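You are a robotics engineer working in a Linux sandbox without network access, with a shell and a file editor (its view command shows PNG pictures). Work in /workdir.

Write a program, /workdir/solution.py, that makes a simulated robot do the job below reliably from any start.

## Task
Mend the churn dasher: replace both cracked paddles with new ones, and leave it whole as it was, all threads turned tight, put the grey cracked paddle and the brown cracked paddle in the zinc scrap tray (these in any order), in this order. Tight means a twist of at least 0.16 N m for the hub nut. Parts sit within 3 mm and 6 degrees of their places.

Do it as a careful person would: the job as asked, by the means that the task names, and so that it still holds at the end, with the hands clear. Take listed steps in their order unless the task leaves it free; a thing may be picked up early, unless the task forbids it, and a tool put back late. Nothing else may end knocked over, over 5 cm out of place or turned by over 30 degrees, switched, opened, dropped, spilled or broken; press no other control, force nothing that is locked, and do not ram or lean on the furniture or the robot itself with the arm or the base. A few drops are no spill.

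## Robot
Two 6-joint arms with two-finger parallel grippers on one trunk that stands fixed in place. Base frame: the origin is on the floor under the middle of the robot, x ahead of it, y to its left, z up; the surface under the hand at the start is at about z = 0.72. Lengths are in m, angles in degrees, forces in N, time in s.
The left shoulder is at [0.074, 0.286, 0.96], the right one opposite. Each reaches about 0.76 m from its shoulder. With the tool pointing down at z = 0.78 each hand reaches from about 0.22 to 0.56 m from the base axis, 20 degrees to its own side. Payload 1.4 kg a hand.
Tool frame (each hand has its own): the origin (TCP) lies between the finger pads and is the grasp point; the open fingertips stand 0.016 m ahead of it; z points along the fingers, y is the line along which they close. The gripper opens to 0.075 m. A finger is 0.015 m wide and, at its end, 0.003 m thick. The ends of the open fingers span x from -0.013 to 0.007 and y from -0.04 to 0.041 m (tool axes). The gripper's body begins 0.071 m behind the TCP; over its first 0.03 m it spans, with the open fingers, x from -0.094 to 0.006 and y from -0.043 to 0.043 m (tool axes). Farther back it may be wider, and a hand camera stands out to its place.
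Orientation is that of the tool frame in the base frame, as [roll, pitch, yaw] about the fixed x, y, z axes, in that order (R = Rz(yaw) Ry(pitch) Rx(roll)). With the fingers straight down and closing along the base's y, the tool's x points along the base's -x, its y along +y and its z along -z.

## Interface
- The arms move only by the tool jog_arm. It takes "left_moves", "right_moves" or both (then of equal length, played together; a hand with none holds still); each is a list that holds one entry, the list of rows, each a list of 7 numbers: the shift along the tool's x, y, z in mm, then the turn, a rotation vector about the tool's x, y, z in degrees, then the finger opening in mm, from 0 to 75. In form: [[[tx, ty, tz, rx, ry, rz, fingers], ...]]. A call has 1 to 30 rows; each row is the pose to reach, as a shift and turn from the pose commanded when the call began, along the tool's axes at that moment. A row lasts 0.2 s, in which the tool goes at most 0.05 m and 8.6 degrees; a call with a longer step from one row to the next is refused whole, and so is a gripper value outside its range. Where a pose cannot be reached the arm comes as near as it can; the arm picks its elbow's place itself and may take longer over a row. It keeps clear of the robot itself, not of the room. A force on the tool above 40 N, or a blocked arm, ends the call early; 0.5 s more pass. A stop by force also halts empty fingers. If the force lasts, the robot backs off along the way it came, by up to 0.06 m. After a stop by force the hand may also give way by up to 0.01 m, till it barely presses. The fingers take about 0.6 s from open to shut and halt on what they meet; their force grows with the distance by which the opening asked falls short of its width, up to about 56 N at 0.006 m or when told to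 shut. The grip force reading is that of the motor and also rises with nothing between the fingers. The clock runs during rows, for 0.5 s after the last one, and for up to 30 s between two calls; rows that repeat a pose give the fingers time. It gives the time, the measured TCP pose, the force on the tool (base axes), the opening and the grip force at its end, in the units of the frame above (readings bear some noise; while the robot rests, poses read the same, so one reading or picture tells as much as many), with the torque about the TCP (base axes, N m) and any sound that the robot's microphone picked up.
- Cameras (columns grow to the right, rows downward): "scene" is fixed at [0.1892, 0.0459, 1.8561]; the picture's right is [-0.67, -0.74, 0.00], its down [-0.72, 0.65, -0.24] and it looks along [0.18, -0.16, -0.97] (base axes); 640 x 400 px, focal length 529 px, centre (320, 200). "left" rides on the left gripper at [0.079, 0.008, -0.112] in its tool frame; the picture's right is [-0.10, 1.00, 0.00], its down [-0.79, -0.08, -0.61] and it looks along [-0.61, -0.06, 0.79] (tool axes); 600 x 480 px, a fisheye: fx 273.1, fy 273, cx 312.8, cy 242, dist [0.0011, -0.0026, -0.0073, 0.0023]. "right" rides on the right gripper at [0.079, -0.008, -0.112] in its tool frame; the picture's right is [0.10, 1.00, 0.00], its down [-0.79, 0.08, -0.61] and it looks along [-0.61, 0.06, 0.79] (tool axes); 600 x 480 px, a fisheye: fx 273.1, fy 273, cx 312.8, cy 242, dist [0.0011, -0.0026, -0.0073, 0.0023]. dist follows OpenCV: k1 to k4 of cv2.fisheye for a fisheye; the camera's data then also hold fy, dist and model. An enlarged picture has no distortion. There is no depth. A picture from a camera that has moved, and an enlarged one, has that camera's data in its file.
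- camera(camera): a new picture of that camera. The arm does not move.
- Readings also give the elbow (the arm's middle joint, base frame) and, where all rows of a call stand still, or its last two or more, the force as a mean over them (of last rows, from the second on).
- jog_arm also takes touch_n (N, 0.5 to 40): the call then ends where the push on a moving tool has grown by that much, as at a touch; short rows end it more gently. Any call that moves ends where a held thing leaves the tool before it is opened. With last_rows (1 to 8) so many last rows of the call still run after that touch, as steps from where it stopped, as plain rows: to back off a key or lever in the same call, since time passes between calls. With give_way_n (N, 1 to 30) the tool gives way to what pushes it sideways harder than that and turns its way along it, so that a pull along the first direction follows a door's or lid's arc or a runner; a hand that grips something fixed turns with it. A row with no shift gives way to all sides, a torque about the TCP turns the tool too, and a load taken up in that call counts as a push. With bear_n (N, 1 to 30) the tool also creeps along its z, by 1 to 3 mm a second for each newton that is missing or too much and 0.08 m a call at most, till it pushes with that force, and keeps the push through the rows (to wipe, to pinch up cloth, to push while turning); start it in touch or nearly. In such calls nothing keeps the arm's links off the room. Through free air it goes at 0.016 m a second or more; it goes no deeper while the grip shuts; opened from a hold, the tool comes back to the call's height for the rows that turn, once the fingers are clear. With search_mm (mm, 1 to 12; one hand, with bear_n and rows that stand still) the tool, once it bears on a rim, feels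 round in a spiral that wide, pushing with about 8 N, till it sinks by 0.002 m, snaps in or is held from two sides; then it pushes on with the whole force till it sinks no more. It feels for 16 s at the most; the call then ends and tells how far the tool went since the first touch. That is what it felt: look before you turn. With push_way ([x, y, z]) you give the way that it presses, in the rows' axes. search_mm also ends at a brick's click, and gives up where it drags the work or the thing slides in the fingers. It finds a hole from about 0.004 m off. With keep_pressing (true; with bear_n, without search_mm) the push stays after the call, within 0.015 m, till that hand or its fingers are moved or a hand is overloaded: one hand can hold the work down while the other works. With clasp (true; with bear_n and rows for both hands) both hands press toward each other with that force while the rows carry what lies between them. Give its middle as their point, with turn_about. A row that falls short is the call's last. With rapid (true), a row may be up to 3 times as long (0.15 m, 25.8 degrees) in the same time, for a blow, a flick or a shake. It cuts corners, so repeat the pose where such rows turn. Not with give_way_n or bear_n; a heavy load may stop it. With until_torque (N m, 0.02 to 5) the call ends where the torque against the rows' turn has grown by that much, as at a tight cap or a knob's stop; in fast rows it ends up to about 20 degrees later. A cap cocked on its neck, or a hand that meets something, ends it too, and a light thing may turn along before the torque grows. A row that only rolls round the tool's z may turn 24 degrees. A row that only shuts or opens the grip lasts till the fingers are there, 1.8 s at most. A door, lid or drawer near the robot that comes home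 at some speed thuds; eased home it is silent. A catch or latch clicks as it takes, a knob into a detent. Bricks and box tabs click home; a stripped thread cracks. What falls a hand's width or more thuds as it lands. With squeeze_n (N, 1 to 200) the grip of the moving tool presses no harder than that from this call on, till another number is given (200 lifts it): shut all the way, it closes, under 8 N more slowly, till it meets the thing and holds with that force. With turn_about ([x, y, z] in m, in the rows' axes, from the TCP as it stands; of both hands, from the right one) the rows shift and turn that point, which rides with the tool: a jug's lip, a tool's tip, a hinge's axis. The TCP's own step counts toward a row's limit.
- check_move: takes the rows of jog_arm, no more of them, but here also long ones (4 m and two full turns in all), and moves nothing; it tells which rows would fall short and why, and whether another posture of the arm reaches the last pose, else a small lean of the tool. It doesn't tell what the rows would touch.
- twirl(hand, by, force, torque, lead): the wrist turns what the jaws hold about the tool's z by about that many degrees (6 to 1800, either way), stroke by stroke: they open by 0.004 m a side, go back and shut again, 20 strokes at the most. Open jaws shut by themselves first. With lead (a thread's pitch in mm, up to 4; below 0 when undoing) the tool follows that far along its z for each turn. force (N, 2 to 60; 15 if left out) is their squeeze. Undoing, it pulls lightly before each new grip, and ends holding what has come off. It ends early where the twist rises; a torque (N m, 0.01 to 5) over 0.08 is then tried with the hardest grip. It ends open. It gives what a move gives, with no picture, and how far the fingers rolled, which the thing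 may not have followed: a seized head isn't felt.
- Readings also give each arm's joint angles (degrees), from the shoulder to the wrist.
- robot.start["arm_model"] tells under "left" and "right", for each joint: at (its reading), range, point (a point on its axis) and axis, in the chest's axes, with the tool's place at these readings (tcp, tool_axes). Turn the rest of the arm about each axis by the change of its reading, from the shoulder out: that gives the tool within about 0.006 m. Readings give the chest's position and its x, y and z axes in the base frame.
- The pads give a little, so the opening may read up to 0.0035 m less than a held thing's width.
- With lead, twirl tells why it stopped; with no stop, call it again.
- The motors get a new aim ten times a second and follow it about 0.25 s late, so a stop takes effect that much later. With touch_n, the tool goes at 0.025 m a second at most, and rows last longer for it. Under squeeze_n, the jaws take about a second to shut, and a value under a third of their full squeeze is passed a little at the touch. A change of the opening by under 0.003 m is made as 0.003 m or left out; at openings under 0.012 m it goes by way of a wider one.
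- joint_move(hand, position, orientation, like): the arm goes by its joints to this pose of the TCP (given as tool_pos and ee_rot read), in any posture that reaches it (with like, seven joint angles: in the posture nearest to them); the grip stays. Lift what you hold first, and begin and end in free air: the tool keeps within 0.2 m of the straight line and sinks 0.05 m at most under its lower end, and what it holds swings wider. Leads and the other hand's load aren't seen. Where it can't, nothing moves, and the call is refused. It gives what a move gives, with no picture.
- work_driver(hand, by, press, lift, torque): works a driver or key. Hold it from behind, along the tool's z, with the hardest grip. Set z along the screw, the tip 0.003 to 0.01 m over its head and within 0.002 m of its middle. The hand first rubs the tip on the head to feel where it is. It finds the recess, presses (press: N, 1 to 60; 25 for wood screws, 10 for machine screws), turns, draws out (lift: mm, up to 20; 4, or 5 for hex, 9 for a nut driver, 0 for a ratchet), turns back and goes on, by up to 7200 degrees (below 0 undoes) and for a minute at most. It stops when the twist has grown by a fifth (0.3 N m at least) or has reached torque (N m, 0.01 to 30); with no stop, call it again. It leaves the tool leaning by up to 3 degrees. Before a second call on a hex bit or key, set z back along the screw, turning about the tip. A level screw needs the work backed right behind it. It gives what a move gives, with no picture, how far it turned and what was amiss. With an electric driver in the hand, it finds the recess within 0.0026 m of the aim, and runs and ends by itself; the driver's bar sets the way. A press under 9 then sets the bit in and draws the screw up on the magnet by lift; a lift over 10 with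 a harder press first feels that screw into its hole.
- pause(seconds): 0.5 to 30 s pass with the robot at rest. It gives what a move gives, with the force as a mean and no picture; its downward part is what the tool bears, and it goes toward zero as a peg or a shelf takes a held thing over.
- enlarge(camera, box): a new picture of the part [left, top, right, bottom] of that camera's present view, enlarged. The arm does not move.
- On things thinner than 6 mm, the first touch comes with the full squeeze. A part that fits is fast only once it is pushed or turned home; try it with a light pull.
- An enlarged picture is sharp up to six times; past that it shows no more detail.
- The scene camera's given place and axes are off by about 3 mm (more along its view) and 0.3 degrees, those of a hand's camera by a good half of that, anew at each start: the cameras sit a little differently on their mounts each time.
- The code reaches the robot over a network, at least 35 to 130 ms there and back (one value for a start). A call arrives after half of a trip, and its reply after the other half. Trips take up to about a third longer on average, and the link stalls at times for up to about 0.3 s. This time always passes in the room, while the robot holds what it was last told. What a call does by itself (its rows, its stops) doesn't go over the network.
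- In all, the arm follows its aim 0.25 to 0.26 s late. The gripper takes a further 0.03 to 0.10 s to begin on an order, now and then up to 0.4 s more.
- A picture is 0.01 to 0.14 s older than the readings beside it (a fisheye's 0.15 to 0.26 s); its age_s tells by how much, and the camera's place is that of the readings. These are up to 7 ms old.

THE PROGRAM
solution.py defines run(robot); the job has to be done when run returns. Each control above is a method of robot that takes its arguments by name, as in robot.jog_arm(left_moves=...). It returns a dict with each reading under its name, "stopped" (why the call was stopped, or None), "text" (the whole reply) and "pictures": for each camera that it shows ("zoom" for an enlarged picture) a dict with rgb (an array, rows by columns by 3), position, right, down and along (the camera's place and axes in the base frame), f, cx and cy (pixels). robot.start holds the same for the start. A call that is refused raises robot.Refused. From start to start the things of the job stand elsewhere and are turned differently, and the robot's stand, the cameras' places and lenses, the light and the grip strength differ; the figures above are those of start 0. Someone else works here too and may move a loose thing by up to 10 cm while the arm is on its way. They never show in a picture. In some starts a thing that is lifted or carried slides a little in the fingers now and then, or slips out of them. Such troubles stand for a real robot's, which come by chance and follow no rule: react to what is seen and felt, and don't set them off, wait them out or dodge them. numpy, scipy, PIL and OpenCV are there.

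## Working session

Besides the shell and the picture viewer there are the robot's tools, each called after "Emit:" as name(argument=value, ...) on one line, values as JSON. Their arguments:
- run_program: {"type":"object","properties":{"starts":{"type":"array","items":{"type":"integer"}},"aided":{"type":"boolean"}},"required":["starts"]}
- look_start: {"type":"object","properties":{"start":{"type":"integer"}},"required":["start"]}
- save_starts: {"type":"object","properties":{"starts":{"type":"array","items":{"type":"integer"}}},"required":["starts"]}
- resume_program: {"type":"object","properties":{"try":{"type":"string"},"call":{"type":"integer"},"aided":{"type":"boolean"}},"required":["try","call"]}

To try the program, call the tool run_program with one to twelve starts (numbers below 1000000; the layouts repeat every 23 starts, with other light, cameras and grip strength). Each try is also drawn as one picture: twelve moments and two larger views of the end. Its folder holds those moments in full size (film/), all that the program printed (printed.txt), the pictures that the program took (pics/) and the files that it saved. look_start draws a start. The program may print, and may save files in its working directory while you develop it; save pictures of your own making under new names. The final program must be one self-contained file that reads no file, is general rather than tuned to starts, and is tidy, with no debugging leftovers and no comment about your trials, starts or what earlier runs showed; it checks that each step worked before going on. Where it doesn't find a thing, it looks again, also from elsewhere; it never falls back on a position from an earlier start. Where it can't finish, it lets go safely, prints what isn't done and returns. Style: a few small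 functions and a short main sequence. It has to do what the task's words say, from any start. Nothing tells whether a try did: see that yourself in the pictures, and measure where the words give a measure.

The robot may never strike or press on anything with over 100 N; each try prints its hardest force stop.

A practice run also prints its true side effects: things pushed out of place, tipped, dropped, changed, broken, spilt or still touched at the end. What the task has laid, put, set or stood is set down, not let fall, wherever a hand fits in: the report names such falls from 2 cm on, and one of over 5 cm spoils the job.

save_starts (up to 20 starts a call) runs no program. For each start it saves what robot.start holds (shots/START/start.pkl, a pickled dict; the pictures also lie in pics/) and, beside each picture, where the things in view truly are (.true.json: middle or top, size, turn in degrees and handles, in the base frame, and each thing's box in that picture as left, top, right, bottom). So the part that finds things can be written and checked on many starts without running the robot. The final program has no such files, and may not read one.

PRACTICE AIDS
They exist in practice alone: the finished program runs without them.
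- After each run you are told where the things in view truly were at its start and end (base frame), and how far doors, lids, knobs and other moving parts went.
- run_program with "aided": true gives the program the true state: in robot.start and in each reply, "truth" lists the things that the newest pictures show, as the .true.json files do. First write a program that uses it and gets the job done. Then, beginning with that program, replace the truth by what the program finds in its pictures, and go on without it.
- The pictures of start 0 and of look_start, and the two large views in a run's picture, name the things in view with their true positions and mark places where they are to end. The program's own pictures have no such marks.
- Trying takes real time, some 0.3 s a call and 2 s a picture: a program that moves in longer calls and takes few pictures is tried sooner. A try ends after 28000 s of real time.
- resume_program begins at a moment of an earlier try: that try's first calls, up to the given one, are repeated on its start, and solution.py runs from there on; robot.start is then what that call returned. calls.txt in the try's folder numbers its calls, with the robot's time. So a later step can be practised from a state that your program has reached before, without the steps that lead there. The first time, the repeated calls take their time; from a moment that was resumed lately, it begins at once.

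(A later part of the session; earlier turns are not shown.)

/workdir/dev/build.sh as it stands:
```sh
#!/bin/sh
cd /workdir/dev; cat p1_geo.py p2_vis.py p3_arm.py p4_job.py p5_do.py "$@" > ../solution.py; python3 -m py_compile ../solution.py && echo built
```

```bash
cd /workdir/dev; cat p3_arm.py p4_job.py
```

```text
# ---------------------------------------------------------------- arms

UPPER_ARM, FOREARM, WRIST, TOOL = 0.264, 0.2522, 0.0741, np.array([0.044, 0.0, 0.166])
LIMITS = np.array([(-140, 140), (-88, 118), (14, 161), (-74, 102), (-88, 88), (-118, 118)])
# for each joint: its play, the lead that its friction takes, and how fast that lead builds up
BACKLASH = np.array([0.18, 0.04, 0.02, 0.04, 0.08, 0.07])
FRICTION = np.array([0.43, 0.85, 0.65, 0.46, 0.58, 0.47])
ONSET = np.array([8, 10, 6, 1.5, 5, 2.5])
# balls (x, y, z, radius) that stand for a finger, the rest of the hand and the forearm
FINGER_BALLS = np.array([(x, thickness / 2, z, thickness / 2) for z, back, thickness in [
    (0.004, -0.008, 0.004), (-0.014, -0.02, 0.007), (-0.034, -0.04, 0.014), (-0.058, -0.075, 0.02)]
    for x in (0.005 - thickness / 2, back)])
HAND_BALLS = np.array(
    [(x, y, -0.076, 0.006) for x in (-0.09, -0.044, 0.002) for y in (-0.04, 0.04)]
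    + [(-0.044, 0, -0.12, 0.055), (-0.044, 0, -0.175, 0.05), (0.035, 0, -0.13, 0.018), (0.082, 0, -0.12, 0.03)])
FOREARM_BALLS = np.array([(0, 0, 0, 0.055), (0, 0, -0.07, 0.05)])
FINGER = solid([(0.007, -0.0005, 0.017), (-0.003, -0.0005, 0.017), (0.007, 0.004, 0.017),
                (0.008, -0.0005, -0.07), (0.008, 0.02, -0.06), (-0.08, 0, -0.07), (-0.08, 0.012, -0.07)])
Sight = namedtuple("Sight", "anchor joints seen covariance")


def hand_balls(opening):
    finger = FINGER_BALLS + (0, opening / 2000, 0, 0)
    return np.r_[finger, finger * (1, -1, 1, 1), HAND_BALLS]


def hover(hand):
    """The pose from which a hand sees what it is about to grasp, or has let go."""
    return shift(z=0.04) @ hand @ shift(z=-0.02)


def forearm_pose(joints):
    """The pose of the forearm's end in the shoulder's frame."""
    yaw, shoulder, elbow = np.moveaxis(joints, -1, 0)[:3]
    return turn("z", yaw) @ shift(0.02) @ turn("y", shoulder) @ shift(z=UPPER_ARM) @ turn("y", elbow) @ shift(z=FOREARM)


def tool_pose(joints):
    wrist, side, roll = np.moveaxis(joints, -1, 0)[3:]
    return forearm_pose(joints) @ turn("y", wrist) @ shift(z=WRIST) @ turn("x", side) @ turn("z", roll) @ shift(*TOOL)


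def joint_angles(pose):
    """The inverse of tool_pose."""
    x, y, z = np.moveaxis(pose[..., :3, 3] - pose[..., :3, :3] @ TOOL, -1, 0)
    yaw = np.arctan2(y, x)
    axes = turn("z", -np.degrees(yaw)) @ pose
    pitch = np.arctan2(axes[..., 0, 2], axes[..., 2, 2]) % (2 * np.pi)
    out, up = np.hypot(x, y) - 0.02 - WRIST * np.sin(pitch), z - WRIST * np.cos(pitch)
    cos = (out ** 2 + up ** 2 - UPPER_ARM ** 2 - FOREARM ** 2) / (2 * UPPER_ARM * FOREARM)
    elbow = np.arccos(cos.clip(-1, 1))
    shoulder = np.arctan2(out, up) - np.arctan2(FOREARM * np.sin(elbow), UPPER_ARM + FOREARM * cos)
    return np.degrees(np.stack([
        yaw, shoulder, elbow, pitch - shoulder - elbow, -np.arcsin(axes[..., 1, 2].clip(-1, 1)),
        np.arctan2(axes[..., 1, 0], axes[..., 1, 1])], -1))


def tool_slopes(joints):
    """The tool's motion in its own frame for each joint's turn and each motion of the shoulder."""
    back = inv(tool_pose(joints))
    return np.c_[to_vector(back @ tool_pose(joints + np.degrees(1e-4) * np.eye(6))).T / 1e-4, adjoint(back)]


def paced(path, rows):
    """Samples a path of joint angles whose pieces take so many rows each, easing in and out."""
    along = np.r_[0, np.cumsum(rows + 1e-6)]
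    parts = np.linspace(0, 1, int(1.3 * along[-1]) + 2)[1:]
    parts = (parts - 0.3 * np.sin(2 * np.pi * parts) / (2 * np.pi)) * along[-1]
    return np.transpose([np.interp(parts, along, column) for column in path.T])


class Arm:
    """One arm. Its poses are true ones: readings corrected by the calibration."""

    def __init__(self, robot, side, state):
        self.robot, self.side, self.state = robot, side, state
        sign = 1 if side == "left" else -1
        self.lens = robot.start["pictures"][side]
        self.given_shoulder = self.shoulder = shift(0.06, 0.3 * sign, 0.96)
        self.given_mount = self.mount = inv(self.read()) @ picture_pose(self.lens)
        self.offsets, self.sights = np.zeros(6), []
        self.home = hand_pose((0.24, 0.5 * sign, 0.98), 180 + 30 * sign, 0)
        self.command, self.bias = self.motors, np.zeros(6)  # bias: what the joints lag by even in free air
        self.opening, self.holds, self.still = 75, None, True
        self.adrift = True  # after a stop the commanded pose is known only roughly

    def reading(self, name):
        return np.array(self.state[f"{self.side}_{name}"], float)

    def read(self):
        pose = shift(*self.reading("tool_pos"))
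        pose[:3, :3] = Rotation.from_euler("xyz", self.reading("ee_rot"), degrees=True).as_matrix()
        return pose

    @property
    def motors(self):
        return joint_angles(inv(self.given_shoulder) @ self.read())

    @property
    def joints(self):
        motors = self.motors
        return motors - (0.7 * (self.command - self.bias - motors)).clip(-BACKLASH, BACKLASH)

    @property
    def pose(self):
        return self.forward(self.joints)

    def forward(self, joints):
        return self.shoulder @ tool_pose(joints + self.offsets)

    def inverse(self, pose):
        return joint_angles(inv(self.shoulder) @ pose) - self.offsets

    def margin(self, pose):
        """How far the joints stay from their limits; below 0 the pose is out of reach."""
        low, high = LIMITS[:, 0] - self.offsets.clip(None, 0), LIMITS[:, 1] - self.offsets.clip(0)
        joints = self.inverse(pose)
        return np.minimum(joints - low, high - joints).min(-1)

    def bearing(self, point):
        """The heading from a point toward this arm's shoulder."""
        x, y = self.shoulder[:2, 3] - point[:2]
        return np.degrees(np.arctan2(y, x))

    def calibrate(self, anchor, seen, covariance):
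        """Refits the joints' offsets, the shoulder and the camera's mount to all sights of standing things."""
        self.sights.append(Sight(anchor, self.joints, seen, covariance))
        anchors = list(dict.fromkeys(id(sight.anchor) for sight in self.sights))
        deviations = np.r_[np.radians([0.7, 0.8, 0.8, 3, 2.5, 4]), 0.012, 0.007, 0.005, np.radians([0.4, 0.6, 0.1]),
                           [0.0015] * 3, np.radians([0.25] * 3), [0.05, 0.05, 0.3] * len(anchors)]
        tip = np.zeros((3, len(deviations)))  # the readings are best in the middle of the work space
        tip[:, :12] = tool_slopes(joint_angles(hand_pose((0.36, 0, -0.16), 180, 0)))[:3] / 0.002
        stiffness, sag = np.diag(deviations ** -2.0) + tip.T @ tip, np.zeros(len(deviations))
        sag[[1, 10]] = np.radians([1.1, -1])  # the upper arm droops, which a tilt of the shoulder offsets
        values = sag
        for _ in range(3):
            information, pull = stiffness.copy(), stiffness @ (sag - values)
            for sight in self.sights:
                in_tool = self.given_mount @ to_pose(values[12:18]) @ sight.seen
                joints, first = sight.joints + np.degrees(values[:6]), 18 + 3 * anchors.index(id(sight.anchor))
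                x, y, yaw = values[first:first + 3]
                slopes = np.zeros((6, len(values)))
                slopes[:, :18] = np.c_[adjoint(inv(in_tool)) @ tool_slopes(joints), adjoint(inv(sight.seen))]
                slopes[[0, 1, 5], range(first, first + 3)] = -1
                pose = self.given_shoulder @ to_pose(values[6:12]) @ tool_pose(joints) @ in_tool
                gap = to_vector(inv(pose) @ sight.anchor @ to_pose((x, y, 0, 0, 0, yaw)))
                weighted = slopes.T @ inv(sight.covariance + seen_from(inv(in_tool), spread(0.0006, 0.25)))
                information, pull = information + weighted @ slopes, pull + weighted @ gap
            values = values + solve(information, pull)
        self.offsets, self.shoulder = np.degrees(values[:6]), self.given_shoulder @ to_pose(values[6:12])
        self.mount = self.given_mount @ to_pose(values[12:18])

    def view(self, points, cover):
        """An enlarged picture from the hand's camera that shows these points."""
        if not self.still:
            self.state.update(self.robot.pause(seconds=0.5))
            self.still = True
        pose = self.pose @ self.mount
        rays = moved(inv(pose), points)
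        off_axis = norm(rays[:, :2], axis=1)[:, None] + 1e-9
        angles = np.arctan2(off_axis, rays[:, 2:]).clip(0, 0.8)
        pixels = rays[:, :2] / off_axis * angles * self.lens["f"] + (self.lens["cx"], self.lens["cy"])
        picture = enlarged(self.robot, self.side, pixels)
        finger = put(shift(y=self.reading("opening") / 2), FINGER)
        fingers = join(finger, put(np.diag([1.0, -1, 1, 1]), finger))
        return View(picture, pose, join(put(self.pose, fingers), *cover))

    def play(self, aims, opening=None, **options):
        """Commands these joint angles, a row each; tells why the call stopped early, if it did."""
        if opening not in (None, self.opening):
            self.opening, aims = opening, np.r_[[self.command], aims]
        for first in range(0, len(aims), 30):
            steps = to_vector(inv(tool_pose(self.command)) @ tool_pose(aims[first:first + 30]))
            rows = [step + [self.opening] for step in (steps * np.repeat([1e3, 180 / np.pi], 3)).tolist()]
            self.state.update(self.robot.jog_arm(**{f"{self.side}_moves": [rows]}, **options))
            stopped, self.still = self.state["stopped"], False
            self.command = self.motors + self.bias if stopped else aims[first + len(rows) - 1]
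            self.adrift |= bool(stopped)
            if self.holds and self.reading("opening") < self.holds - 0.004:
                self.holds = None
                raise Trouble(f"a part slipped out of the {self.side} hand")
            if stopped:
                return stopped
        return None

    def follow(self, joints, opening=None, **options):
        """Runs through these joint angles, a row each, leading each joint by what its friction takes."""
        leads = [(self.command - self.bias - self.joints).clip(-FRICTION, FRICTION)]
        for step in np.diff(joints, axis=0, prepend=[self.joints]):
            leads.append((leads[-1] + ONSET * step).clip(-FRICTION, FRICTION))
        return self.play(joints + self.bias + leads[1:], opening, **options)

    def learn(self, pose):
        """Takes note of how far a move through free air has ended from its aim."""
        if not self.adrift and alike(self.pose, pose, 0.008, 5):
            self.bias = (self.bias + (0.4 * (self.inverse(pose) - self.joints)).clip(-0.3, 0.3)).clip(-1, 1)

    def push(self, pose, speed=0.06, **options):
        """Aims straight at a pose, whatever the hand bears against."""
        if self.margin(pose) < -2:
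            raise Trouble(f"the {self.side} arm cannot reach {pose[:3, 3].round(3)}")
        start = self.pose
        path = self.inverse(start @ [to_pose(part * to_vector(inv(start) @ pose)) for part in np.linspace(0, 1, 21)])
        distance, angle = apart(start, pose)
        rows = np.maximum(max(distance / (0.2 * speed), angle / 4) / 20, abs(np.diff(path, axis=0)).max(1) / (80 * speed))
        return self.follow(paced(path, rows), **options)

    def move(self, pose, speed=0.06, within=0.003, tries=2):
        """Goes straight to a pose and makes up for what the soft joints leave."""
        for _ in range(tries):
            if self.push(pose, speed):
                raise Trouble(f"the {self.side} hand met something")
            self.learn(pose)
            if alike(self.pose, pose, within, 1000 * within):
                return

    def descend(self, pose):
        """Lowers the hand to a pose in stages; tells whether it got there."""
        for stage in shift(z=[0.036, 0.018, 0]) @ pose:
            self.move(stage, within=0.002)
            if self.pose[2, 3] > stage[2, 3] + 0.006:
                return False
        return True

    def sweep(self, path, opening=None, pace=15, **options):
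        """Runs along a finely sampled path of joint angles, each joint by `pace` a row at most."""
        poses = self.forward(path)
        distances, angles = apart(poses[:-1], poses[1:])
        rows = np.max([distances / 0.04, angles / 22, (abs(np.diff(path, axis=0)) / pace).max(1)], axis=0)
        return self.follow(paced(path, rows), opening, rapid=True, **options)

    def back_off(self):
        """Draws the hand straight up and then back, as far as it reaches."""
        for ways in shift(z=[0.03, 0.02, 0.01]) @ self.pose, hover(self.pose)[None]:
            for way in ways[self.margin(ways) > 0][:1]:
                self.push(way, 0.08)

    def fingers(self, opening):
        """Sets the fingers and gives the opening that they reach."""
        self.holds, self.opening = None, opening
        self.play(self.command[None])
        return self.reading("opening")

    def go_home(self):
        """Sends the arm home by its joints, after which the commanded pose is known."""
        angles = Rotation.from_matrix(self.home[:3, :3]).as_euler("xyz", degrees=True)
        self.state.update(self.robot.joint_move(
            hand=self.side, position=self.home[:3, 3].tolist(), orientation=angles.tolist(),
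            like=self.reading("joint angles").tolist()))
        self.adrift = bool(self.state["stopped"])
        self.command = self.motors if self.adrift else joint_angles(inv(self.given_shoulder) @ self.home)


# ---------------------------------------------------------------- the bench

LIKELY, SURE = 0.33, 0.45  # scores of a fit


class Thing:
    """Something of a kind. Its place is relative to its base: another thing, a hand or None."""

    def __init__(self, name, kind, place=None, base=None):
        self.name, self.kind, self.place, self.base = name, kind, place, base
        self.anchor, self.grasp, self.lost = None, None, place is None

    @property
    def pose(self):
        return self.base.pose @ self.place if self.base else self.place

    def attach(self, base, pose):
        self.base, self.place, self.lost = base, inv(base.pose) @ pose if base else pose, False

    def balls(self, pose=np.eye(4), scale=1):
        """Points on its first box, as balls without a radius."""
        middle, half = self.kind.boxes[0]
        steps = np.linspace(-scale, scale, 5)
        points = np.array(list(product(steps, (-scale, scale), steps))) * half
        return np.c_[moved(pose @ middle, points), np.zeros(len(points))]


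def heading(pose):
    return np.degrees(np.arctan2(pose[1, 0], pose[0, 0]))


def level(kind, pose):
    """The nearest pose in which a thing of this kind rests on the table."""
    stance = kind.stances[np.argmax(kind.stances[:, 2, :3] @ pose[2, :3])]
    return shift(*pose[:2, 3], TABLE) @ turn("z", heading(pose @ inv(stance))) @ stance


def upright(pose, shifts, degrees):
    """The covariance of a pose that is unsure by this much along and about the base's axes."""
    return seen_from(inv(pose) @ shift(*pose[:3, 3]), spread(shifts, degrees))


def extent(shape, pose, reach):
    """Points that span a shape and the table around it."""
    around = grid((-reach, reach), (-reach, reach), 0) @ pose
    return moved(around, shape.marks[::5, 0]).reshape(-1, 3)


def clearance(poses, balls, obstacles, furniture=False):
    """How far these balls stay from the obstacles, and from the table and the robot's stand, for each pose."""
    points = moved(poses, balls[:, :3]).astype(np.float32)
    gaps = np.minimum(points[..., 2] - TABLE, points[..., 0] - 0.13) if furniture else np.ones_like(points[..., 0])
    for thing in obstacles:
        for pose, half in thing.kind.boxes:
            local = abs(moved(inv(thing.pose @ pose).astype(np.float32), points))
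            outside = np.maximum(local[..., 0] - half[0], local[..., 1] - half[1])
            gaps = np.minimum(gaps, np.maximum(outside, local[..., 2] - half[2]))
    return (gaps - balls[:, 3]).min(-1)


def arm_clearance(arm, hands, balls, obstacles):
    forearms = arm.shoulder @ forearm_pose(arm.inverse(hands) + arm.offsets)
    return np.minimum(clearance(hands, balls, obstacles, True), clearance(forearms, FOREARM_BALLS, obstacles))


class Bench:
    """What stands on the table, and how to see it and to move among it."""

    def __init__(self, robot):
        self.robot, state = robot, dict(robot.start)
        self.arms = [Arm(robot, side, state) for side in ("right", "left")]
        self.hub, self.rest = Thing("dasher", HUB), Thing("paddle rest", REST)
        self.tray, self.nut = Thing("scrap tray", TRAY), Thing("hub nut", NUT, NUT_SEAT, self.hub)
        self.fitted = [Thing("paddle", PADDLE, slot, self.hub) for slot in HUB_SLOTS]
        self.new = [Thing("new paddle", PADDLE, slot, self.rest) for slot in REST_SLOTS]
        self.things = [self.hub, self.tray, self.rest, self.nut, *self.fitted, *self.new]
        self.cracked, self.slots, self.setbacks = [], [], 0

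    def parts(self, base):
        return [thing for thing in self.things if thing.base is base and not thing.lost]

    def others(self, *skip):
        return [thing for thing in self.things if thing not in skip and thing.base not in skip
                and not thing.lost and not getattr(thing.base, "lost", False)]

    def shape(self, thing):
        return join(thing.kind.shape, *[put(part.place, part.kind.shape) for part in self.parts(thing)])

    def cover(self, thing):
        return [put(other.pose, blank(other.kind.shape)) for other in self.others(thing)]

    def balls(self, arm, opening):
        return np.concatenate([hand_balls(opening)] + [part.balls(part.place) for part in self.parts(arm)])

    def withdraw(self, arms):
        for arm in arms:
            if not alike(arm.pose, arm.home, 0.04, 20):
                self.swing(arm, arm.home)
            if arm.adrift:
                arm.go_home()

    def swing(self, arm, pose, opening=None):
        """Takes a hand to a pose on the lowest arc that keeps clear."""
        balls = self.balls(arm, max(opening or 0, 1000 * arm.reading("opening")))
        start, goal, parts = arm.joints, arm.inverse(pose), np.linspace(0, 1, 60)
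        arch, across = 1 - (2 * parts - 1) ** 4, parts ** 2 * (3 - 2 * parts)
        tips, lifts = np.array(list(product(range(0, 45, 6), (0, 0.03, 0.06, 0.1)))).T
        tipped = start + np.outer(across, goal - start) - np.outer(tips, arch)[..., None] * np.eye(6)[1]
        poses = shift(z=np.outer(lifts, arch)) @ arm.forward(tipped)
        paths, gaps = arm.inverse(poses), arm_clearance(arm, poses, balls, self.others(arm))
        unfit = (arm.margin(poses[:, 3:-3]).min(1) < 4) | (abs(paths - tipped).max((1, 2)) > 40)
        costs = ((1 - gaps / 0.035).clip(0) ** 3 + 20 * (1 - gaps / 0.009).clip(0)).sum(1) + tips / 40 + 5 * lifts + 1e6 * unfit
        if arm.sweep(paths[costs.argmin()], opening):
            raise Trouble(f"the {arm.side} arm met something")
        arm.learn(pose)

    def travel(self, arm, pose, opening=None):
        """Takes a hand to a pose, with the other arm out of the way."""
        if arm.margin(pose) < 0:
            raise Trouble(f"the {arm.side} arm cannot reach {pose[:3, 3].round(3)}")
        self.withdraw(other for other in self.arms if other is not arm or arm.adrift)
        self.swing(arm, pose, opening)

    def overlook(self, arm, point, side=0):
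        """Brings a hand's camera over a point, turned by `side` from the arm's own direction."""
        side += 20 * np.sin(2.4 * self.setbacks)  # after a setback it looks from elsewhere
        for back, lean in product((0, 0.05, 0.1, 0.2), (15, 25, 35, 50, 0)):
            pose = hand_pose(point, arm.bearing(point) + side, lean) @ shift(z=-back)
            if arm.margin(pose) > 7 and arm_clearance(arm, pose, self.balls(arm, 75), self.others(arm)) > 0.025:
                return self.travel(arm, pose, None if arm.holds else 75)
        raise Trouble(f"the {arm.side} hand cannot get a view of {point.round(3)}")

    def look(self, arm, thing, reach=0.02):
        """Finds a thing near where it is thought to be and gives the view; else the thing is lost."""
        shape, pose, middle = self.shape(thing), thing.pose, shift(*thing.pose[:3, 3])
        standing, doubt = thing in (self.hub, self.rest), [0] if arm.sights else [0, -4, 4, -8, 8]
        tilts = arm.pose @ turn("x", doubt)[:, None, None] @ turn("y", doubt)[:, None] @ inv(arm.pose)
        guesses = tilts @ middle @ turn("z", (0, -8, 8)) @ inv(middle) @ pose
        view = arm.view(extent(shape, pose, reach), self.cover(thing))
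        prior = seen_from(inv(pose) @ arm.pose, spread(0.0015, 0.7) if arm.sights else spread(0.004, 3.5))
        prior += upright(pose, (reach / 2, reach / 2, 0.001), (0.5, 0.5, 5))
        fit = view.locate(shape, guesses.reshape(-1, 4, 4), prior, reach)
        if fit.score < (SURE if standing else LIKELY):
            thing.lost = True
            raise Trouble(f"the {thing.name} is not where it was")
        seen = inv(view.pose) @ fit.pose
        if standing:
            if thing.anchor is None or len(arm.sights) > 2 and not alike(pose, fit.pose, 0.01, 5):
                thing.anchor = level(thing.kind, fit.pose)
            arm.calibrate(thing.anchor, seen, fit.covariance)
        view.pose = arm.pose @ arm.mount
        if thing.base is not self.hub:
            thing.attach(thing.base, view.pose @ seen)
        return view

    def gauge(self, arm, part, seat):
        """Measures how far a part stands above its seat on the hub."""
        shape, pose = part.kind.shape, self.hub.pose @ seat
        view = arm.view(np.r_[extent(shape, pose, 0), extent(shape, shift(z=0.02) @ pose, 0)], self.cover(part))
        prior = spread((0.0007, 0.0007, 0.015), 1)
        fit = best(view.fit(shape, start, pose, prior) for start in pose @ shift(z=np.arange(0, 0.02, 0.0027)))
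        if fit.score < 0.25:
            part.lost = True
            raise Trouble(f"the {part.name} is not on the dasher")
        height = (inv(pose) @ fit.pose)[2, 3]
        part.base, part.place = self.hub, shift(z=max(height, 0)) @ seat
        return height

    def inspect(self, arm, part):
        """Measures how a held part lies between the fingers."""
        view = arm.view(extent(part.kind.shape, part.pose, 0.005), [])
        prior = seen_from(inv(part.place), spread((0.003, 0.0015, 0.003), (1, 5, 1)))
        fit = view.locate(part.kind.shape, arm.pose @ turn("y", (0, -5, 5, -10, 10, -16, 16)) @ part.place, prior, 0.01)
        if fit.score > LIKELY:
            part.attach(arm, fit.pose)

    def from_above(self, points, cover):
        """An enlarged picture from the scene camera that shows these points."""
        lens = self.robot.start["pictures"]["scene"]
        rays = moved(inv(picture_pose(lens)), points)
        picture = enlarged(self.robot, "scene", rays[:, :2] / rays[:, 2:] * lens["f"] + (lens["cx"], lens["cy"]))
        return View(picture, picture_pose(picture), join(FINGER, *cover))

    def outlooks(self, thing):
        """Ever more ways to view the table, with the places in each where a lost thing may be."""
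        last = (shift(0.45) if thing.place is None else thing.pose)[:2, 3].clip((0.28, -0.45), (0.56, 0.45))
        spots = sorted(product((0.32, 0.52), (-0.4, -0.2, 0, 0.2, 0.4)), key=lambda spot: norm(spot - last))
        for k, ((x, y), side) in enumerate([(last, 0), (last, 50), (last, -50)] + [(spot, 0) for spot in spots]):
            if k == (1 if thing.kind.grasps else 0):
                self.withdraw(self.arms)
                yield self.from_above, np.arange(0.29, 0.75, 0.11), np.arange(-0.55, 0.6, 0.11)
            arm = self.arms[int(y > 0)]
            self.overlook(arm, np.array([x, y, TABLE + 0.2]), side)
            yield arm.view, *np.add.outer((x, y), np.linspace(-0.16, 0.16, 5))

    def find(self, thing):
        """Searches the table for a thing, and checks the likeliest places in enlarged pictures."""
        kind, shape = thing.kind, self.shape(thing)
        half = 180 / sum(kind.twins[:, 2, 2] > 0)
        yaws = np.arange(-half, half, 10) + (0 if thing.place is None else heading(thing.pose))

        def settle(view, places, reach, keep, *starts):
            view.wary = True
            starts = [*starts, *view.search(shape, places, reach, keep)]
            fits = [view.fit(shape, start, start, upright(start, (0.01, 0.01, 0.003), (1.5, 1.5, 8))) for start in starts]
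            gaps = [clearance(fit.pose, thing.balls(scale=0.7), self.others(thing)) for fit in fits]
            return sorted((fit for fit, gap in zip(fits, gaps) if gap > -0.004), key=lambda fit: -fit.score)

        for camera, xs, ys in self.outlooks(thing):
            places = shift(z=TABLE) @ grid(xs, ys, yaws, kind.stances)
            wide = camera(places[:, :3, 3], self.cover(thing))
            for guess in settle(wide, places, 0.55 * (xs[1] - xs[0]), 8)[:3]:
                close = camera(extent(shape, guess.pose, 0.02), self.cover(thing))
                turned = shift(z=TABLE) @ grid(*guess.pose[:2, 3], yaws, kind.stances)
                fits = settle(close, turned, 0.025, 4, guess.pose)
                if fits and fits[0].score > SURE:
                    thing.anchor = None
                    return thing.attach(None, level(kind, fits[0].pose))
        raise Trouble(f"the {thing.name} is nowhere to be seen")
```

```bash
cd /workdir/dev; cat p5_do.py; cat rec.py
```

```text
# ---------------------------------------------------------------- planning grasps

Leg = namedtuple("Leg", "arm grasp twin goals worth last")


def rise(bench, part, base):
    """How far a part has to be raised to come free of a base."""
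    return 0.11 if base is bench.hub and part.kind is PADDLE else 0.05


def ease(bench, arm, part, grasp, poses, lift):
    """How comfortably a hand can take or leave a part at these poses: 0 not at all, 1 fully."""
    hands = poses @ grasp.pose
    result = (arm.margin(hands) - 7) / 15
    for way in (lambda hand: shift(z=lift) @ hand, hover):
        some = result > 0
        result[some] = np.minimum(result[some], (arm.margin(way(hands[some])) - 5) / 10)
    balls, obstacles = hand_balls(grasp.opening), bench.others(part)
    for way, least in (hands, 0), (hover(hands), 0.009):
        some = result > 0
        result[some] = np.minimum(result[some], (arm_clearance(arm, way[some], balls, obstacles) - least) / 0.008)
    return result.clip(0, 1) * (1 - grasp.cost)


def free_spots(bench, part, aside):
    """Poses on the table with room around them, and how good each is."""
    spots = shift(z=TABLE) @ grid(np.arange(0.27, 0.6, 0.035), np.arange(-0.455, 0.46, 0.035),
                                  np.arange(0, 360, 30), part.kind.stances)
    room = clearance(spots, part.balls()[::2], bench.others(part))
    worth = ((room - 0.025) / 0.05).clip(0, 1)
    if aside:
        worth *= (0.3 + 2.5 * abs(spots[:, 1, 3])).clip(0, 1)
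    return spots[worth > 0], worth[worth > 0]


def plan(bench, part, base, goals, worth, aside=False):
    """The first leg of the best way to one of the goals; each further grasp quarters a way's value."""
    holds = list(product(bench.arms, part.kind.grasps))
    if part.base in bench.arms:
        firsts = [(part.base, part.grasp._replace(pose=inv(part.place)), np.eye(4), 1)]
    else:
        twins, lift = part.kind.twins, rise(bench, part, part.base)
        eases = [ease(bench, arm, part, grasp, part.pose @ twins, lift) for arm, grasp in holds]
        firsts = [(*hold, twins[each.argmax()], each.max()) for hold, each in zip(holds, eases) if each.any()]
    lift, leg, value = rise(bench, part, base), None, 0
    for depth in range(4):
        values = [first * (ease(bench, arm, part, grasp, goals, lift) * worth).max(initial=0)
                  for arm, grasp, _, first in firsts]
        if max(values, default=0) / 4 ** depth > value and (depth or not aside):
            leg, value = Leg(*firsts[np.argmax(values)][:3], goals, worth, depth == 0), max(values) / 4 ** depth
        if value > 0.1 / 4 ** depth:
            break
        onward = [(ease(bench, arm, part, grasp, goals, lift) * worth).max(initial=0) for arm, grasp in holds]
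        goals, worth = free_spots(bench, part, aside)
        lift = rise(bench, part, None)
        worth = worth * np.max([then * ease(bench, arm, part, grasp, goals, lift)
                                for (arm, grasp), then in zip(holds, onward) if then > 0] or [0], axis=0)
        goals, worth = goals[worth > 0], worth[worth > 0]
    if not leg:
        raise Trouble(f"no hand can move the {part.name} to its place")
    return leg


def choose(bench, part, leg, base):
    """The goal that suits the way the part is held best, a near one before a far one."""
    grasp = leg.grasp._replace(pose=inv(part.place))
    values = ease(bench, leg.arm, part, grasp, leg.goals, rise(bench, part, base)) * leg.worth
    distances, angles = apart(part.pose, leg.goals)
    if values.max() <= 0:
        raise Trouble(f"the {part.name} is held the wrong way")
    return leg.goals[np.argmax(values / (1 + distances + angles / 900))]


# ---------------------------------------------------------------- moving parts

def confirm(bench, arm, thing):
    """Looks at a thing and at what carries it; whichever is not there counts as lost."""
    if thing.base and thing.base is not bench.tray:
        confirm(bench, arm, thing.base)
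    bench.look(arm, thing, 0.005 if thing.base in (bench.hub, bench.rest) else 0.02)


def take(arm, part, pose, grasp):
    """Notes that a part is held: the fingers have centred it, but it may lie off within their plane."""
    slip = to_vector(inv(arm.pose) @ pose @ grasp.pose) * (1, 0, 1, 0, 1, 0)
    part.attach(arm, arm.pose @ to_pose(slip) @ inv(grasp.pose))
    part.grasp, arm.holds = grasp, arm.reading("opening")


def release(arm, part, base):
    part.attach(base, part.pose)
    arm.push(arm.pose)
    arm.fingers(part.grasp.opening)
    arm.back_off()


def pick(bench, part, leg):
    arm, grasp, base, before = leg.arm, leg.grasp, part.base, part.pose
    bench.travel(arm, hover(before @ leg.twin @ grasp.pose), grasp.opening)
    confirm(bench, arm, part)
    if not alike(before, part.pose, 0.012, 12):
        raise Trouble(f"the {part.name} has been moved")
    pose = part.pose @ leg.twin
    if not arm.descend(pose @ grasp.pose) or abs(arm.fingers(0) - grasp.width) > 0.005:
        arm.fingers(grasp.opening)
        arm.back_off()
        raise Trouble(f"the fingers missed the {part.name}")
    take(arm, part, pose, grasp)
    if arm.push(shift(z=rise(bench, part, base)) @ arm.pose):
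        release(arm, part, base)
        raise Trouble(f"the {part.name} does not come free")
    bench.inspect(arm, part)


def set_down(bench, part, leg, base):
    """Puts a held part on the table or into the tray."""
    arm, goal = leg.arm, choose(bench, part, leg, base)
    bench.travel(arm, shift(z=rise(bench, part, base)) @ goal @ inv(part.place))
    bench.inspect(arm, part)
    if base:
        place = inv(base.pose) @ goal
        confirm(bench, arm, base)
        goal = level(base.kind, base.pose) @ place
    arm.move(shift(z=0.03 if base else 0.012) @ goal @ inv(part.place), tries=1)
    arm.push(shift(z=-0.007) @ goal @ inv(part.place), 0.04)
    release(arm, part, base)
    confirm(bench, arm, part)


def set_aside(bench, part):
    set_down(bench, part, Leg(part.base, part.grasp, None, *free_spots(bench, part, False), False), None)


def enter(arm, part, mouth, depth):
    """Dabs a part onto a mouth, each time where that is likeliest to be, till it has sunk in."""
    hand, steps = mouth @ inv(part.place), np.linspace(-0.004, 0.004, 17)
    spots = np.array(list(product(steps, steps)))
    odds = np.exp(-(norm(spots, axis=1) / 0.0025) ** 2)
    for _ in range(16):
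        spot = spots[odds.argmax()]
        arm.move(shift(*spot, 0.005) @ hand, 0.03, 0.0012)
        arm.push(shift(*spot, -0.008) @ hand, 0.03)
        *spot, height = (part.pose - mouth)[:3, 3]
        if height < -0.004:
            arm.push(shift(*spot, -depth - 0.007) @ hand, 0.04)
            if (part.pose - mouth)[2, 3] < 0.003 - depth:
                return True
        odds *= 1 - 0.85 * np.exp(-(norm(spots - spot, axis=1) / 0.0012) ** 2)
    return False


def mate(bench, part, leg):
    """Lowers a held part into its slot or onto the stud; tells whether it has gone home."""
    arm, hub = leg.arm, bench.hub
    seat = inv(hub.pose) @ choose(bench, part, leg, hub)
    mouth, home = (0.0903, 0) if part.kind is PADDLE else (STUD_TOP - HUB_TOP, THREAD)
    bench.travel(arm, hub.pose @ shift(z=mouth + 0.02) @ seat @ inv(part.place))
    confirm(bench, arm, hub)
    bench.inspect(arm, part)
    if not enter(arm, part, hub.pose @ shift(z=mouth) @ seat, min(mouth - home, 0.013)):
        arm.push(shift(z=0.03) @ arm.pose)
        set_aside(bench, part)
        raise Trouble(f"the {part.name} does not go in")
    for extra in 0.005, 0.012, 0.02:
        height = (inv(hub.pose) @ part.pose)[2, 3] - seat[2, 3] - home
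        if height > 0.002:
            arm.push(shift(z=-height - extra) @ arm.pose, touch_n=10 + 600 * extra)
    release(arm, part, hub)
    part.place = shift(z=home) @ seat
    confirm(bench, arm, hub)
    return bench.gauge(arm, part, seat) < home + 0.002


def advance(bench, part, base, goals, worth=1, aside=False):
    """Moves a part one grasp nearer to its goals; tells whether it has arrived, or stands aside."""
    leg = plan(bench, part, base, goals, worth, aside)
    if part.base not in bench.arms:
        pick(bench, part, leg)
    if leg.last and base is bench.hub:
        return mate(bench, part, leg)
    set_down(bench, part, leg, base if leg.last else None)
    return leg.last or aside


# ---------------------------------------------------------------- the nut

def stroke_path(bench):
    """The arm, grasp and poses for a long anticlockwise stroke on the nut, and what it gains."""
    seat = bench.hub.pose @ NUT_SEAT
    for lean, half, arm in product(range(12, 45, 6), range(90, 40, -5), bench.arms):
        yaws = arm.bearing(seat[:3, 3]) - heading(seat) + np.linspace(-half, half, 21)
        hands = seat @ turn("z", yaws) @ nut_grasp(lean)
        if arm.margin(shift(z=[[0], [0.02]]) @ hands).min() > 16:
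            return arm, NUT.grasps[0]._replace(pose=nut_grasp(lean)), hands, half / 180 * NUT_PITCH
    raise Trouble("no hand can turn the nut")


def reach_nut(bench):
    """Brings open fingers around the nut in the middle of a stroke; gives the nut's height."""
    arm, _, hands, _ = stroke_path(bench)
    bench.travel(arm, hover(hands[10]), 60)
    confirm(bench, arm, bench.hub)
    height = bench.gauge(arm, bench.nut, NUT_SEAT)
    if not arm.descend(shift(z=height) @ stroke_path(bench)[2][10]):
        arm.back_off()
        raise Trouble("the fingers missed the nut")
    return height


def stroke(arm, hands, height, lift, pace=22, **options):
    """Turns the open hand back to the first pose, grips the nut there and turns it through the others."""
    back = hands[abs(arm.inverse(hands)[:, 5] - arm.joints[5]).argmin()::-1]
    arch = 0.006 * np.sin(np.linspace(0, np.pi, len(back)))
    stopped = arm.sweep(arm.inverse(shift(z=height + arch) @ back), 60, (8, 8, 8, 8, 8, 22))
    if not stopped:
        if apart(arm.pose, shift(z=height) @ hands[0])[0] > 0.004:
            arm.move(shift(z=height) @ hands[0], tries=1)
        start, heights = arm.pose[2, 3], height + lift * np.linspace(0, 2, len(hands)).clip(0, 1)
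        stopped = arm.sweep(arm.inverse(shift(z=heights) @ hands), 27, (8, 8, 8, 8, 8, pace), **options)
    if abs(arm.reading("opening") - 0.0305) > 0.002:
        arm.fingers(75)
        arm.back_off()
        raise Trouble("the fingers lost the nut")
    return arm.pose[2, 3] - start, stopped


def unscrew(bench):
    """Undoes the nut and lifts it off the stud."""
    height = reach_nut(bench)
    arm, grasp, hands, gain = stroke_path(bench)
    for _ in range(int(1.6 * THREAD / gain)):
        risen, _ = stroke(arm, hands, height, 0.011 if height + 1.5 * gain > THREAD else gain)
        if risen > 0.0055:
            arm.fingers(0)
            take(arm, bench.nut, arm.pose @ inv(grasp.pose), grasp)
            arm.push(shift(z=0.035) @ hands[-1])
            return bench.inspect(arm, bench.nut)
        height = min(THREAD, height + gain)
    raise Trouble("the nut does not come off")


def tighten(bench):
    """Runs the nut down and tightens it, reading the twist against that of the free-running nut."""
    height, twists = reach_nut(bench), []
    arm, _, hands, gain = stroke_path(bench)
    for _ in range(int(1.8 * THREAD / gain)):
        if stroke(arm, hands[::-1], max(height, 0), -0.003, 22 if height > 0.0005 else 12, until_torque=0.25)[1]:
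            break
        height -= 0.85 * gain
        twists.append(arm.reading("ft_torque")[2])
    arm.fingers(60)
    arm.back_off()
    if reach_nut(bench) > 0.0012:
        return False
    arm.fingers(0)
    pose, axis, wanted = arm.pose, shift(*bench.hub.pose[:2, 3]), np.median(twists or [0.15]) + 0.32
    for angle in range(5, 60, 3):
        if arm.reading("ft_torque")[2] < wanted:
            arm.push(axis @ turn("z", -angle) @ inv(axis) @ pose)
    tight = arm.reading("ft_torque")[2] >= wanted
    arm.fingers(60)
    arm.back_off()
    return tight


# ---------------------------------------------------------------- the steps

def study(bench, thing):
    """Looks at the dasher or the rest from several sides, which calibrates the arm beside it."""
    arm, views = bench.arms[int(thing.pose[1, 3] > 0)], []
    top = moved(thing.pose, bench.shape(thing).marks[:, 0])[:, 2].max()
    for side in 0, -50, 50:
        bench.overlook(arm, np.r_[thing.pose[:2, 3], top + 0.05], side)
        views.append((bench.look(arm, thing, 0.03), thing.pose))
    return views


def top_colour(view, pose):
    """The colour of a paddle's top edge, on a log scale."""
    points = shift(np.linspace(-0.012, 0.028, 21), 0, 0.045)[:, :3, 3]
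    x, y = view.pixels(moved(inv(view.pose) @ pose, points)).round().astype(int).clip(0, view.size - 1).T
    return np.median(view.image[y, x], axis=0)


def pick_out_cracked(bench):
    """The grey paddle is the bluest of the four, the brown one the darkest and reddest."""
    red, green, blue = np.mean([[top_colour(view, hub @ paddle.place) for paddle in bench.fitted]
                                for view, hub in study(bench, bench.hub)], axis=0).T
    grey = np.argmax(blue - red)
    brown = next(k for k in np.argsort(green + 5 * (green - red)) if k != grey)
    bench.cracked, bench.slots = [bench.fitted[grey], bench.fitted[brown]], HUB_SLOTS[[grey, brown]]
    bench.fitted[grey].name, bench.fitted[brown].name = "grey paddle", "brown paddle"
    return True


def check_new(bench):
    return study(bench, bench.rest)


def nut_goals(bench):
    return bench.hub.pose @ NUT_SEAT @ NUT.twins


def tray_goals(bench, paddle):
    """Poses for a paddle flat in the tray: best so that both lie on its floor, at worst on the other paddle."""
    places = TRAY_FLOOR @ grid(np.linspace(-0.048, 0.048, 17), np.linspace(-0.016, 0.016, 5),
                               np.arange(0, 360, 15), PADDLE.stances[1:])
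    goals, there = bench.tray.pose @ places, [part for part in bench.parts(bench.tray) if part is not paddle]
    outline = moved(places, paddle.balls()[:, :3])[..., :2]
    worth = ((((0.093, 0.068) - abs(outline).max(1)).min(1) - 0.004) / 0.008).clip(0, 1)
    if there:
        onto = clearance(goals, paddle.balls(), there) < 0.005
        squarely = apart(goals, there[0].pose)[0] < 0.02
        goals, worth = shift(z=0.013 * onto) @ goals, worth * np.where(onto, 0.04 * squarely, 1)
    else:
        past_middle = np.ptp(outline[..., 0], 1) / 2 - abs(places[:, 0, 3])
        worth *= (0.5 - past_middle / 0.016).clip(0.15, 1)
    return goals[worth > 0], worth[worth > 0]


def take_off_nut(bench):
    if bench.nut.base is bench.hub:
        unscrew(bench)
    return not bench.nut.base or advance(bench, bench.nut, bench.hub, nut_goals(bench), aside=True)


def take_out(bench, k):
    paddle = bench.cracked[k]
    return not paddle.base or advance(bench, paddle, bench.tray, *tray_goals(bench, paddle), aside=True)


def fit_new(bench, k):
    return advance(bench, bench.new[k], bench.hub, bench.hub.pose @ bench.slots[k:k + 1])


def screw_on_nut(bench):
    on_stud = bench.nut.base is bench.hub and bench.nut.place[2, 3] < HUB_TOP + THREAD + 0.002
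    return (on_stud or advance(bench, bench.nut, bench.hub, nut_goals(bench))) and tighten(bench)


def lies_in_tray(bench, paddle):
    place = inv(bench.tray.pose) @ paddle.pose
    return paddle.base not in bench.arms and (abs(place[:3, 3]) < (0.07, 0.045, 0.032)).all()


def scrap(bench, k):
    paddle = bench.cracked[k]
    if not lies_in_tray(bench, paddle):
        advance(bench, paddle, bench.tray, *tray_goals(bench, paddle))
    return lies_in_tray(bench, paddle)


def persist(bench, step, *args):
    """Repeats a step until it reports that it is done, finding again whatever gets lost."""
    reason = "its check keeps failing"
    for _ in range(12):
        try:
            for thing in bench.things:
                if thing.base in bench.arms and not thing.base.holds:
                    thing.attach(None, thing.pose)
                    thing.lost = True
                if thing.lost:
                    bench.find(thing)
            if step(bench, *args):
                return
        except (Trouble, bench.robot.Refused) as trouble:
            reason, bench.setbacks = trouble, bench.setbacks + 1
    raise Trouble(reason)


def clear_away(bench):
    """Sets down whatever is still held and takes the hands out of the way."""
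    for part in [part for arm in bench.arms if arm.holds for part in bench.parts(arm)]:
        set_aside(bench, part)
    bench.withdraw(bench.arms)


STEPS = [
    ("find the new paddles", check_new),
    ("find the cracked paddles", pick_out_cracked),
    ("take off the hub nut", take_off_nut),
    ("take out the grey paddle", take_out, 0),
    ("take out the brown paddle", take_out, 1),
    ("fit the first new paddle", fit_new, 0),
    ("fit the second new paddle", fit_new, 1),
    ("tighten the hub nut", screw_on_nut),
    ("put the brown paddle in the tray", scrap, 1),
    ("put the grey paddle in the tray", scrap, 0),
]


def run(robot):
    bench, steps = Bench(robot), list(STEPS)
    try:
        for arm in bench.arms:
            arm.go_home()
        while steps:
            persist(bench, *steps[0][1:])
            steps.pop(0)
        print("The dasher is mended and the cracked paddles lie in the tray.")
    except (Trouble, robot.Refused) as trouble:
        print(f"Stopped, as {trouble}. Not done:", "; ".join(step[0] for step in steps))
    try:
        clear_away(bench)
    except (Trouble, robot.Refused) as trouble:
        print(f"The hands may not be clear, as {trouble}.")


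import pickle as _pk, traceback as _tb
MAX_TROUBLES, MAX_TIME, STOP_AT = 8, 1300, None
class _Abort(Exception): pass
def _strip(r):
    r = dict(r)
    if r.get('pictures'): r['pictures'] = {n: dict(p, rgb=p['rgb'].shape) for n, p in r['pictures'].items()}
    return r
class _Rec:
    def __init__(s, robot):
        s._r, s.start, s.Refused, s.log, s.t, s.troubles = robot, robot.start, robot.Refused, [('start', {}, _strip(robot.start))], 0, 0
    def __getattr__(s, name):
        def call(**k):
            if s.t > MAX_TIME or s.troubles > MAX_TROUBLES or (STOP_AT and len(s.log) > STOP_AT): raise _Abort()
            try: r = getattr(s._r, name)(**k)
            except s.Refused as e:
                s.log.append((name, k, str(e))); print('REFUSED', str(e)[:200]); s.troubles += 1; raise
            s.log.append((name, k, _strip(r))); s.t = r.get('time_s', s.t)
            return r
        return call
_run = run
def run(robot):
    rec = _Rec(robot)
    def note(self, *a):
        Exception.__init__(self, *a); rec.troubles += 1; print('!', len(rec.log), round(rec.t), *a)
    Trouble.__init__ = note
    try: _run(rec)
    except _Abort: print('aborted')
    except Exception: print(_tb.format_exc()[-600:])
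    print('calls', len(rec.log), 't', rec.t)
    _pk.dump(rec.log, open('rec.pkl', 'wb'))
```

```bash
cd /workdir/dev; ./build.sh rec.py; cat rp.py; cat rpall.sh lg.sh; ls /workdir/runs | tail -20
```

```text
built
# offline replay of a recorded try: python3 rp.py RUN [-dev] ; writes RUN/log.txt, RUN/ov/*.jpg
import sys,os,pickle,glob,time,copy
D='/workdir/runs/'+sys.argv[1].rstrip('/')
src=''.join(open('/workdir/dev/%s.py'%f).read() for f in('p1_geo','p2_vis','p3_arm','p4_job','p5_do')) if '-dev' in sys.argv else open(D+'/solution.py').read()
src=src.split('\nimport pickle as _pk')[0]
exec(compile(src,'sol','exec'))
np.set_printoptions(precision=2,suppress=True,linewidth=200)
LOG=pickle.load(open(D+'/rec.pkl','rb'));OUT=open(D+'/log.txt','w');os.makedirs(D+'/ov',exist_ok=True)
def L(*a): print(*a,file=OUT,flush=True)
def fmt(T):
    e=Rotation.from_matrix(T[:3,:3]).as_euler('xyz',degrees=True); return '[%.1f %.1f %.1f|%.1f %.1f %.1f]'%(*T[:3,3]*1e3,*e)
def fv(T):
    v=to_vector(T); return '(%.1f %.1f %.1f|%.1f %.1f %.1f)'%(*v[:3]*1e3,*np.degrees(v[3:]))
def wd(A,B):
    return '(%.1f %.1f %.1f|%.1f %.1f %.1f)'%(*(B[:3,3]-A[:3,3])*1e3,*np.degrees(Rotation.from_matrix(B[:3,:3]@A[:3,:3].T).as_rotvec()))
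PICS=dict(zip([i for i,l in enumerate(LOG) if l[0]=='enlarge' and not isinstance(l[2],str)],sorted(glob.glob(D+'/pics/*_zoom.png'))))
class End(Exception): pass
class Robot:
    class Refused(Exception): pass
    def __init__(s): s.i=0;s.start=s.load(0);s.truth=s.start.get('truth',[]);s.pic=None
    def load(s,i):
        r=copy.copy(LOG[i][2])
        if isinstance(r,str): raise s.Refused(r)
        if r.get('pictures'): r['pictures']={n:dict(p,rgb=cv2.imread(PICS[i] if i else D+'/pics/000_%s.png'%n)[:,:,::-1].copy()) for n,p in r['pictures'].items()}
        return r
    def __getattr__(s,name):
        def call(**k):
            if s.i+1>=len(LOG) or LOG[s.i+1][0]!=name: raise End('end at %d of %d (%s)'%(s.i,len(LOG),name))
            s.i+=1;r=s.load(s.i);s.truth=r.get('truth',s.truth)
            if r.get('pictures'): s.pic=r['pictures'].get('zoom')
            return r
        return call
R=Robot()
def tru(thing,pose=None):
    P=thing.pose if pose is None else pose;c=(P@shift(z=.012 if thing.kind is NUT else .075 if thing.kind is HUB else .015 if thing.kind is TRAY else .0165 if thing.kind is REST else 0))[:3,3]
    key={id(NUT):'hub nut',id(HUB):'dasher hub',id(TRAY):'tray',id(REST):'rest',id(PADDLE):'paddle'}[id(thing.kind)]
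    t=[t for t in R.truth if key in t['name'] and 'centre' in t and (key=='rest' or 'rest' not in t['name'])]
    if not t: return ''
    t=min(t,key=lambda t:norm(t['centre']-c));yaw=np.degrees(np.arctan2(P[1,0],P[0,0]))
    return 'TRUE-EST %s yaw %s/%.0f tilt %s/%.0f'%(((t['centre']-c)*1e3).round(0),t.get('yaw'),yaw,t.get('tilt'),np.degrees(np.arccos(P[2,2].clip(-1,1))))
def draw(view,items,z=1.3):
    im=cv2.resize((255*(view.rgb[:,:,::-1]/255.)**.6).astype(np.uint8),None,fx=z,fy=z,interpolation=cv2.INTER_CUBIC)
    for (s,T),col in zip(items,[(0,255,0),(0,255,255),(255,0,255),(255,255,0)]*5):
        for a in view.project(view.marks(s,T)[0],T)[1]: cv2.circle(im,tuple(np.round(((a+.5)*z-.5)*8).astype(int)),7,col,-1,cv2.LINE_AA,3)
    return im
FITS=[];_fit=View.fit
def fit(self,shape,pose,exp,prior):
    f=_fit(self,shape,pose,exp,prior);FITS.append((R.i,self,self.pose.copy(),shape,pose,prior,f));return f
View.fit=fit
def flush(tag,thing=None):
    out=''
    for i in sorted({f[0] for f in FITS}):
        fs=[f for f in FITS if f[0]==i];_,v,vp,shape,start,prior,f=max(fs,key=lambda f:f[6].score-.004*f[6].surprise);keepp=v.pose;v.pose=vp
        im=draw(v,[(shape,f.pose)]);cv2.putText(im,'%d %s %.2f'%(i,tag,f.score),(5,22),0,.7,(0,255,255),2);cv2.imwrite(D+'/ov/%03d_%s.jpg'%(i,tag.replace(' ','_')),im)
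        pickle.dump(dict(pic=PICS[i],f=v.focal,c=v.centre,pose=vp,cover=v.cover and tuple(v.cover),shape=tuple(shape),start=fs[0][4],prior=prior,fit=f.pose,score=f.score,truth=R.truth,kind=thing and thing.name),open(D+'/ov/%03d_%s.pkl'%(i,tag.replace(' ','_')),'wb'))
        v.pose=keepp;out+=' #%d %s n%d d%s'%(i,np.array(sorted({round(x[6].score,2) for x in fs})[::-1][:3]),len(v.marks(shape,f.pose)[0]),wd(fs[0][4],f.pose))
    FITS.clear();return out
def wrap(name):
    g=getattr(Bench,name)
    def w(self,*a,**k):
        thing=[x for x in a if isinstance(x,Thing)][0];r='raised';t0=time.time()
        try: r=g(self,*a,**k);return r
        finally:
            dt=time.time()-t0
            L(' ',name.upper(),thing.name,flush(name+' '+thing.name,thing),'=> %.1f'%(r*1e3) if isinstance(r,float) else 'NONE' if name=='look' and r is None else 'raised' if r=='raised' else '',tru(thing) if thing.place is not None else '','cpu %.1f'%dt,
              'off %s mount %s'%(a[0].offsets.round(1),fv(inv(a[0].given_mount)@a[0].mount)) if name=='look' and (thing.kind is HUB or thing.kind is REST) else fmt(thing.pose) if name=='find' and thing.place is not None else '')
    setattr(Bench,name,w)
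for n in('look','gauge','inspect','find'): wrap(n)
TGT=[None];_follow=Arm.follow
def follow(self,joints,*a,**k): TGT[0]=joints[-1];return _follow(self,joints,*a,**k)
Arm.follow=follow
JOG=[];_play=Arm.play
def play(self,aims,opening=None,**o):
    c0,r0=self.command,self.motors;who=[];f=sys._getframe(1)
    while f.f_code.co_name not in('persist','run','<module>'): who.append(f.f_code.co_name);f=f.f_back
    try: return _play(self,aims,opening,**o)
    finally:
        s=self.state;JOG.append(dict(i=R.i,side=self.side,cmd=np.r_[c0[None],aims],q0=r0,q1=self.motors,F=self.reading('force'),M=self.reading('ft_torque'),who=who,stop=s['stopped'],holds=self.holds,opt=o))
        held=[t for t in B.things if t.base is self]
        L(R.i,'%.1f'%s['time_s'],self.side[0],'<'.join(w for w in who if w not in('w','play','push','follow','sweep','swing','advance'))[:34],len(aims),fmt(self.pose),'err',wd(self.forward(TGT[0]),self.pose),'q',self.motors[2:3].round(0),'F',self.reading('force').round(0),'Mz %.2f'%self.reading('ft_torque')[2],'op %.1f'%(1e3*self.reading('opening')),s['stopped'] or '',s.get('sound') or '',tru(held[0]) if held else tru(B.nut) if 'stroke' in who or 'tighten' in who else '')
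Arm.play=play
_bi=Bench.__init__
def bi(s,r):
    global B;_bi(s,r);B=s
Bench.__init__=bi
def tinit(s,*a): Exception.__init__(s,*a);L('!!!',*a)
Trouble.__init__=tinit
_persist=persist
def persist(bench,step,*a):
    L('=====',step.__name__,*a,'at call',R.i);return _persist(bench,step,*a)
if __name__=='__main__':
    try: run(R)
    except End as e: L(e)
    pickle.dump(JOG,open(D+'/jog.pkl','wb'))
#!/bin/sh
cd /workdir/runs; ls -d $1_start* | sed 's/$/\//' | OMP_NUM_THREADS=1 xargs -P2 -I{} python3 /workdir/dev/rp.py {} $2 > /dev/null
#!/bin/sh
# lg.sh RUN from to : log lines between call numbers
awk -v a=$2 -v b=$3 '{ if ($1 ~ /^[0-9]+$/) n=$1; if (n>=a && n<=b) print }' /workdir/runs/$1/log.txt | sed -e 's/ cpu [0-9.]*//' -e 's/ mount (.*//' -e 's/TRUE-EST/T-E/' -e 's/  */ /g' -e 's/stopped in row/STOP/' | cut -c1-${4:-215}
009_start3
010_start3
011_start11
011_start3
012_start11
012_start19
012_start3
012_start6
013_start0
013_start11
013_start13
013_start14
013_start16
013_start17
013_start2
013_start20
013_start22
013_start3
013_start5
013_start7
```

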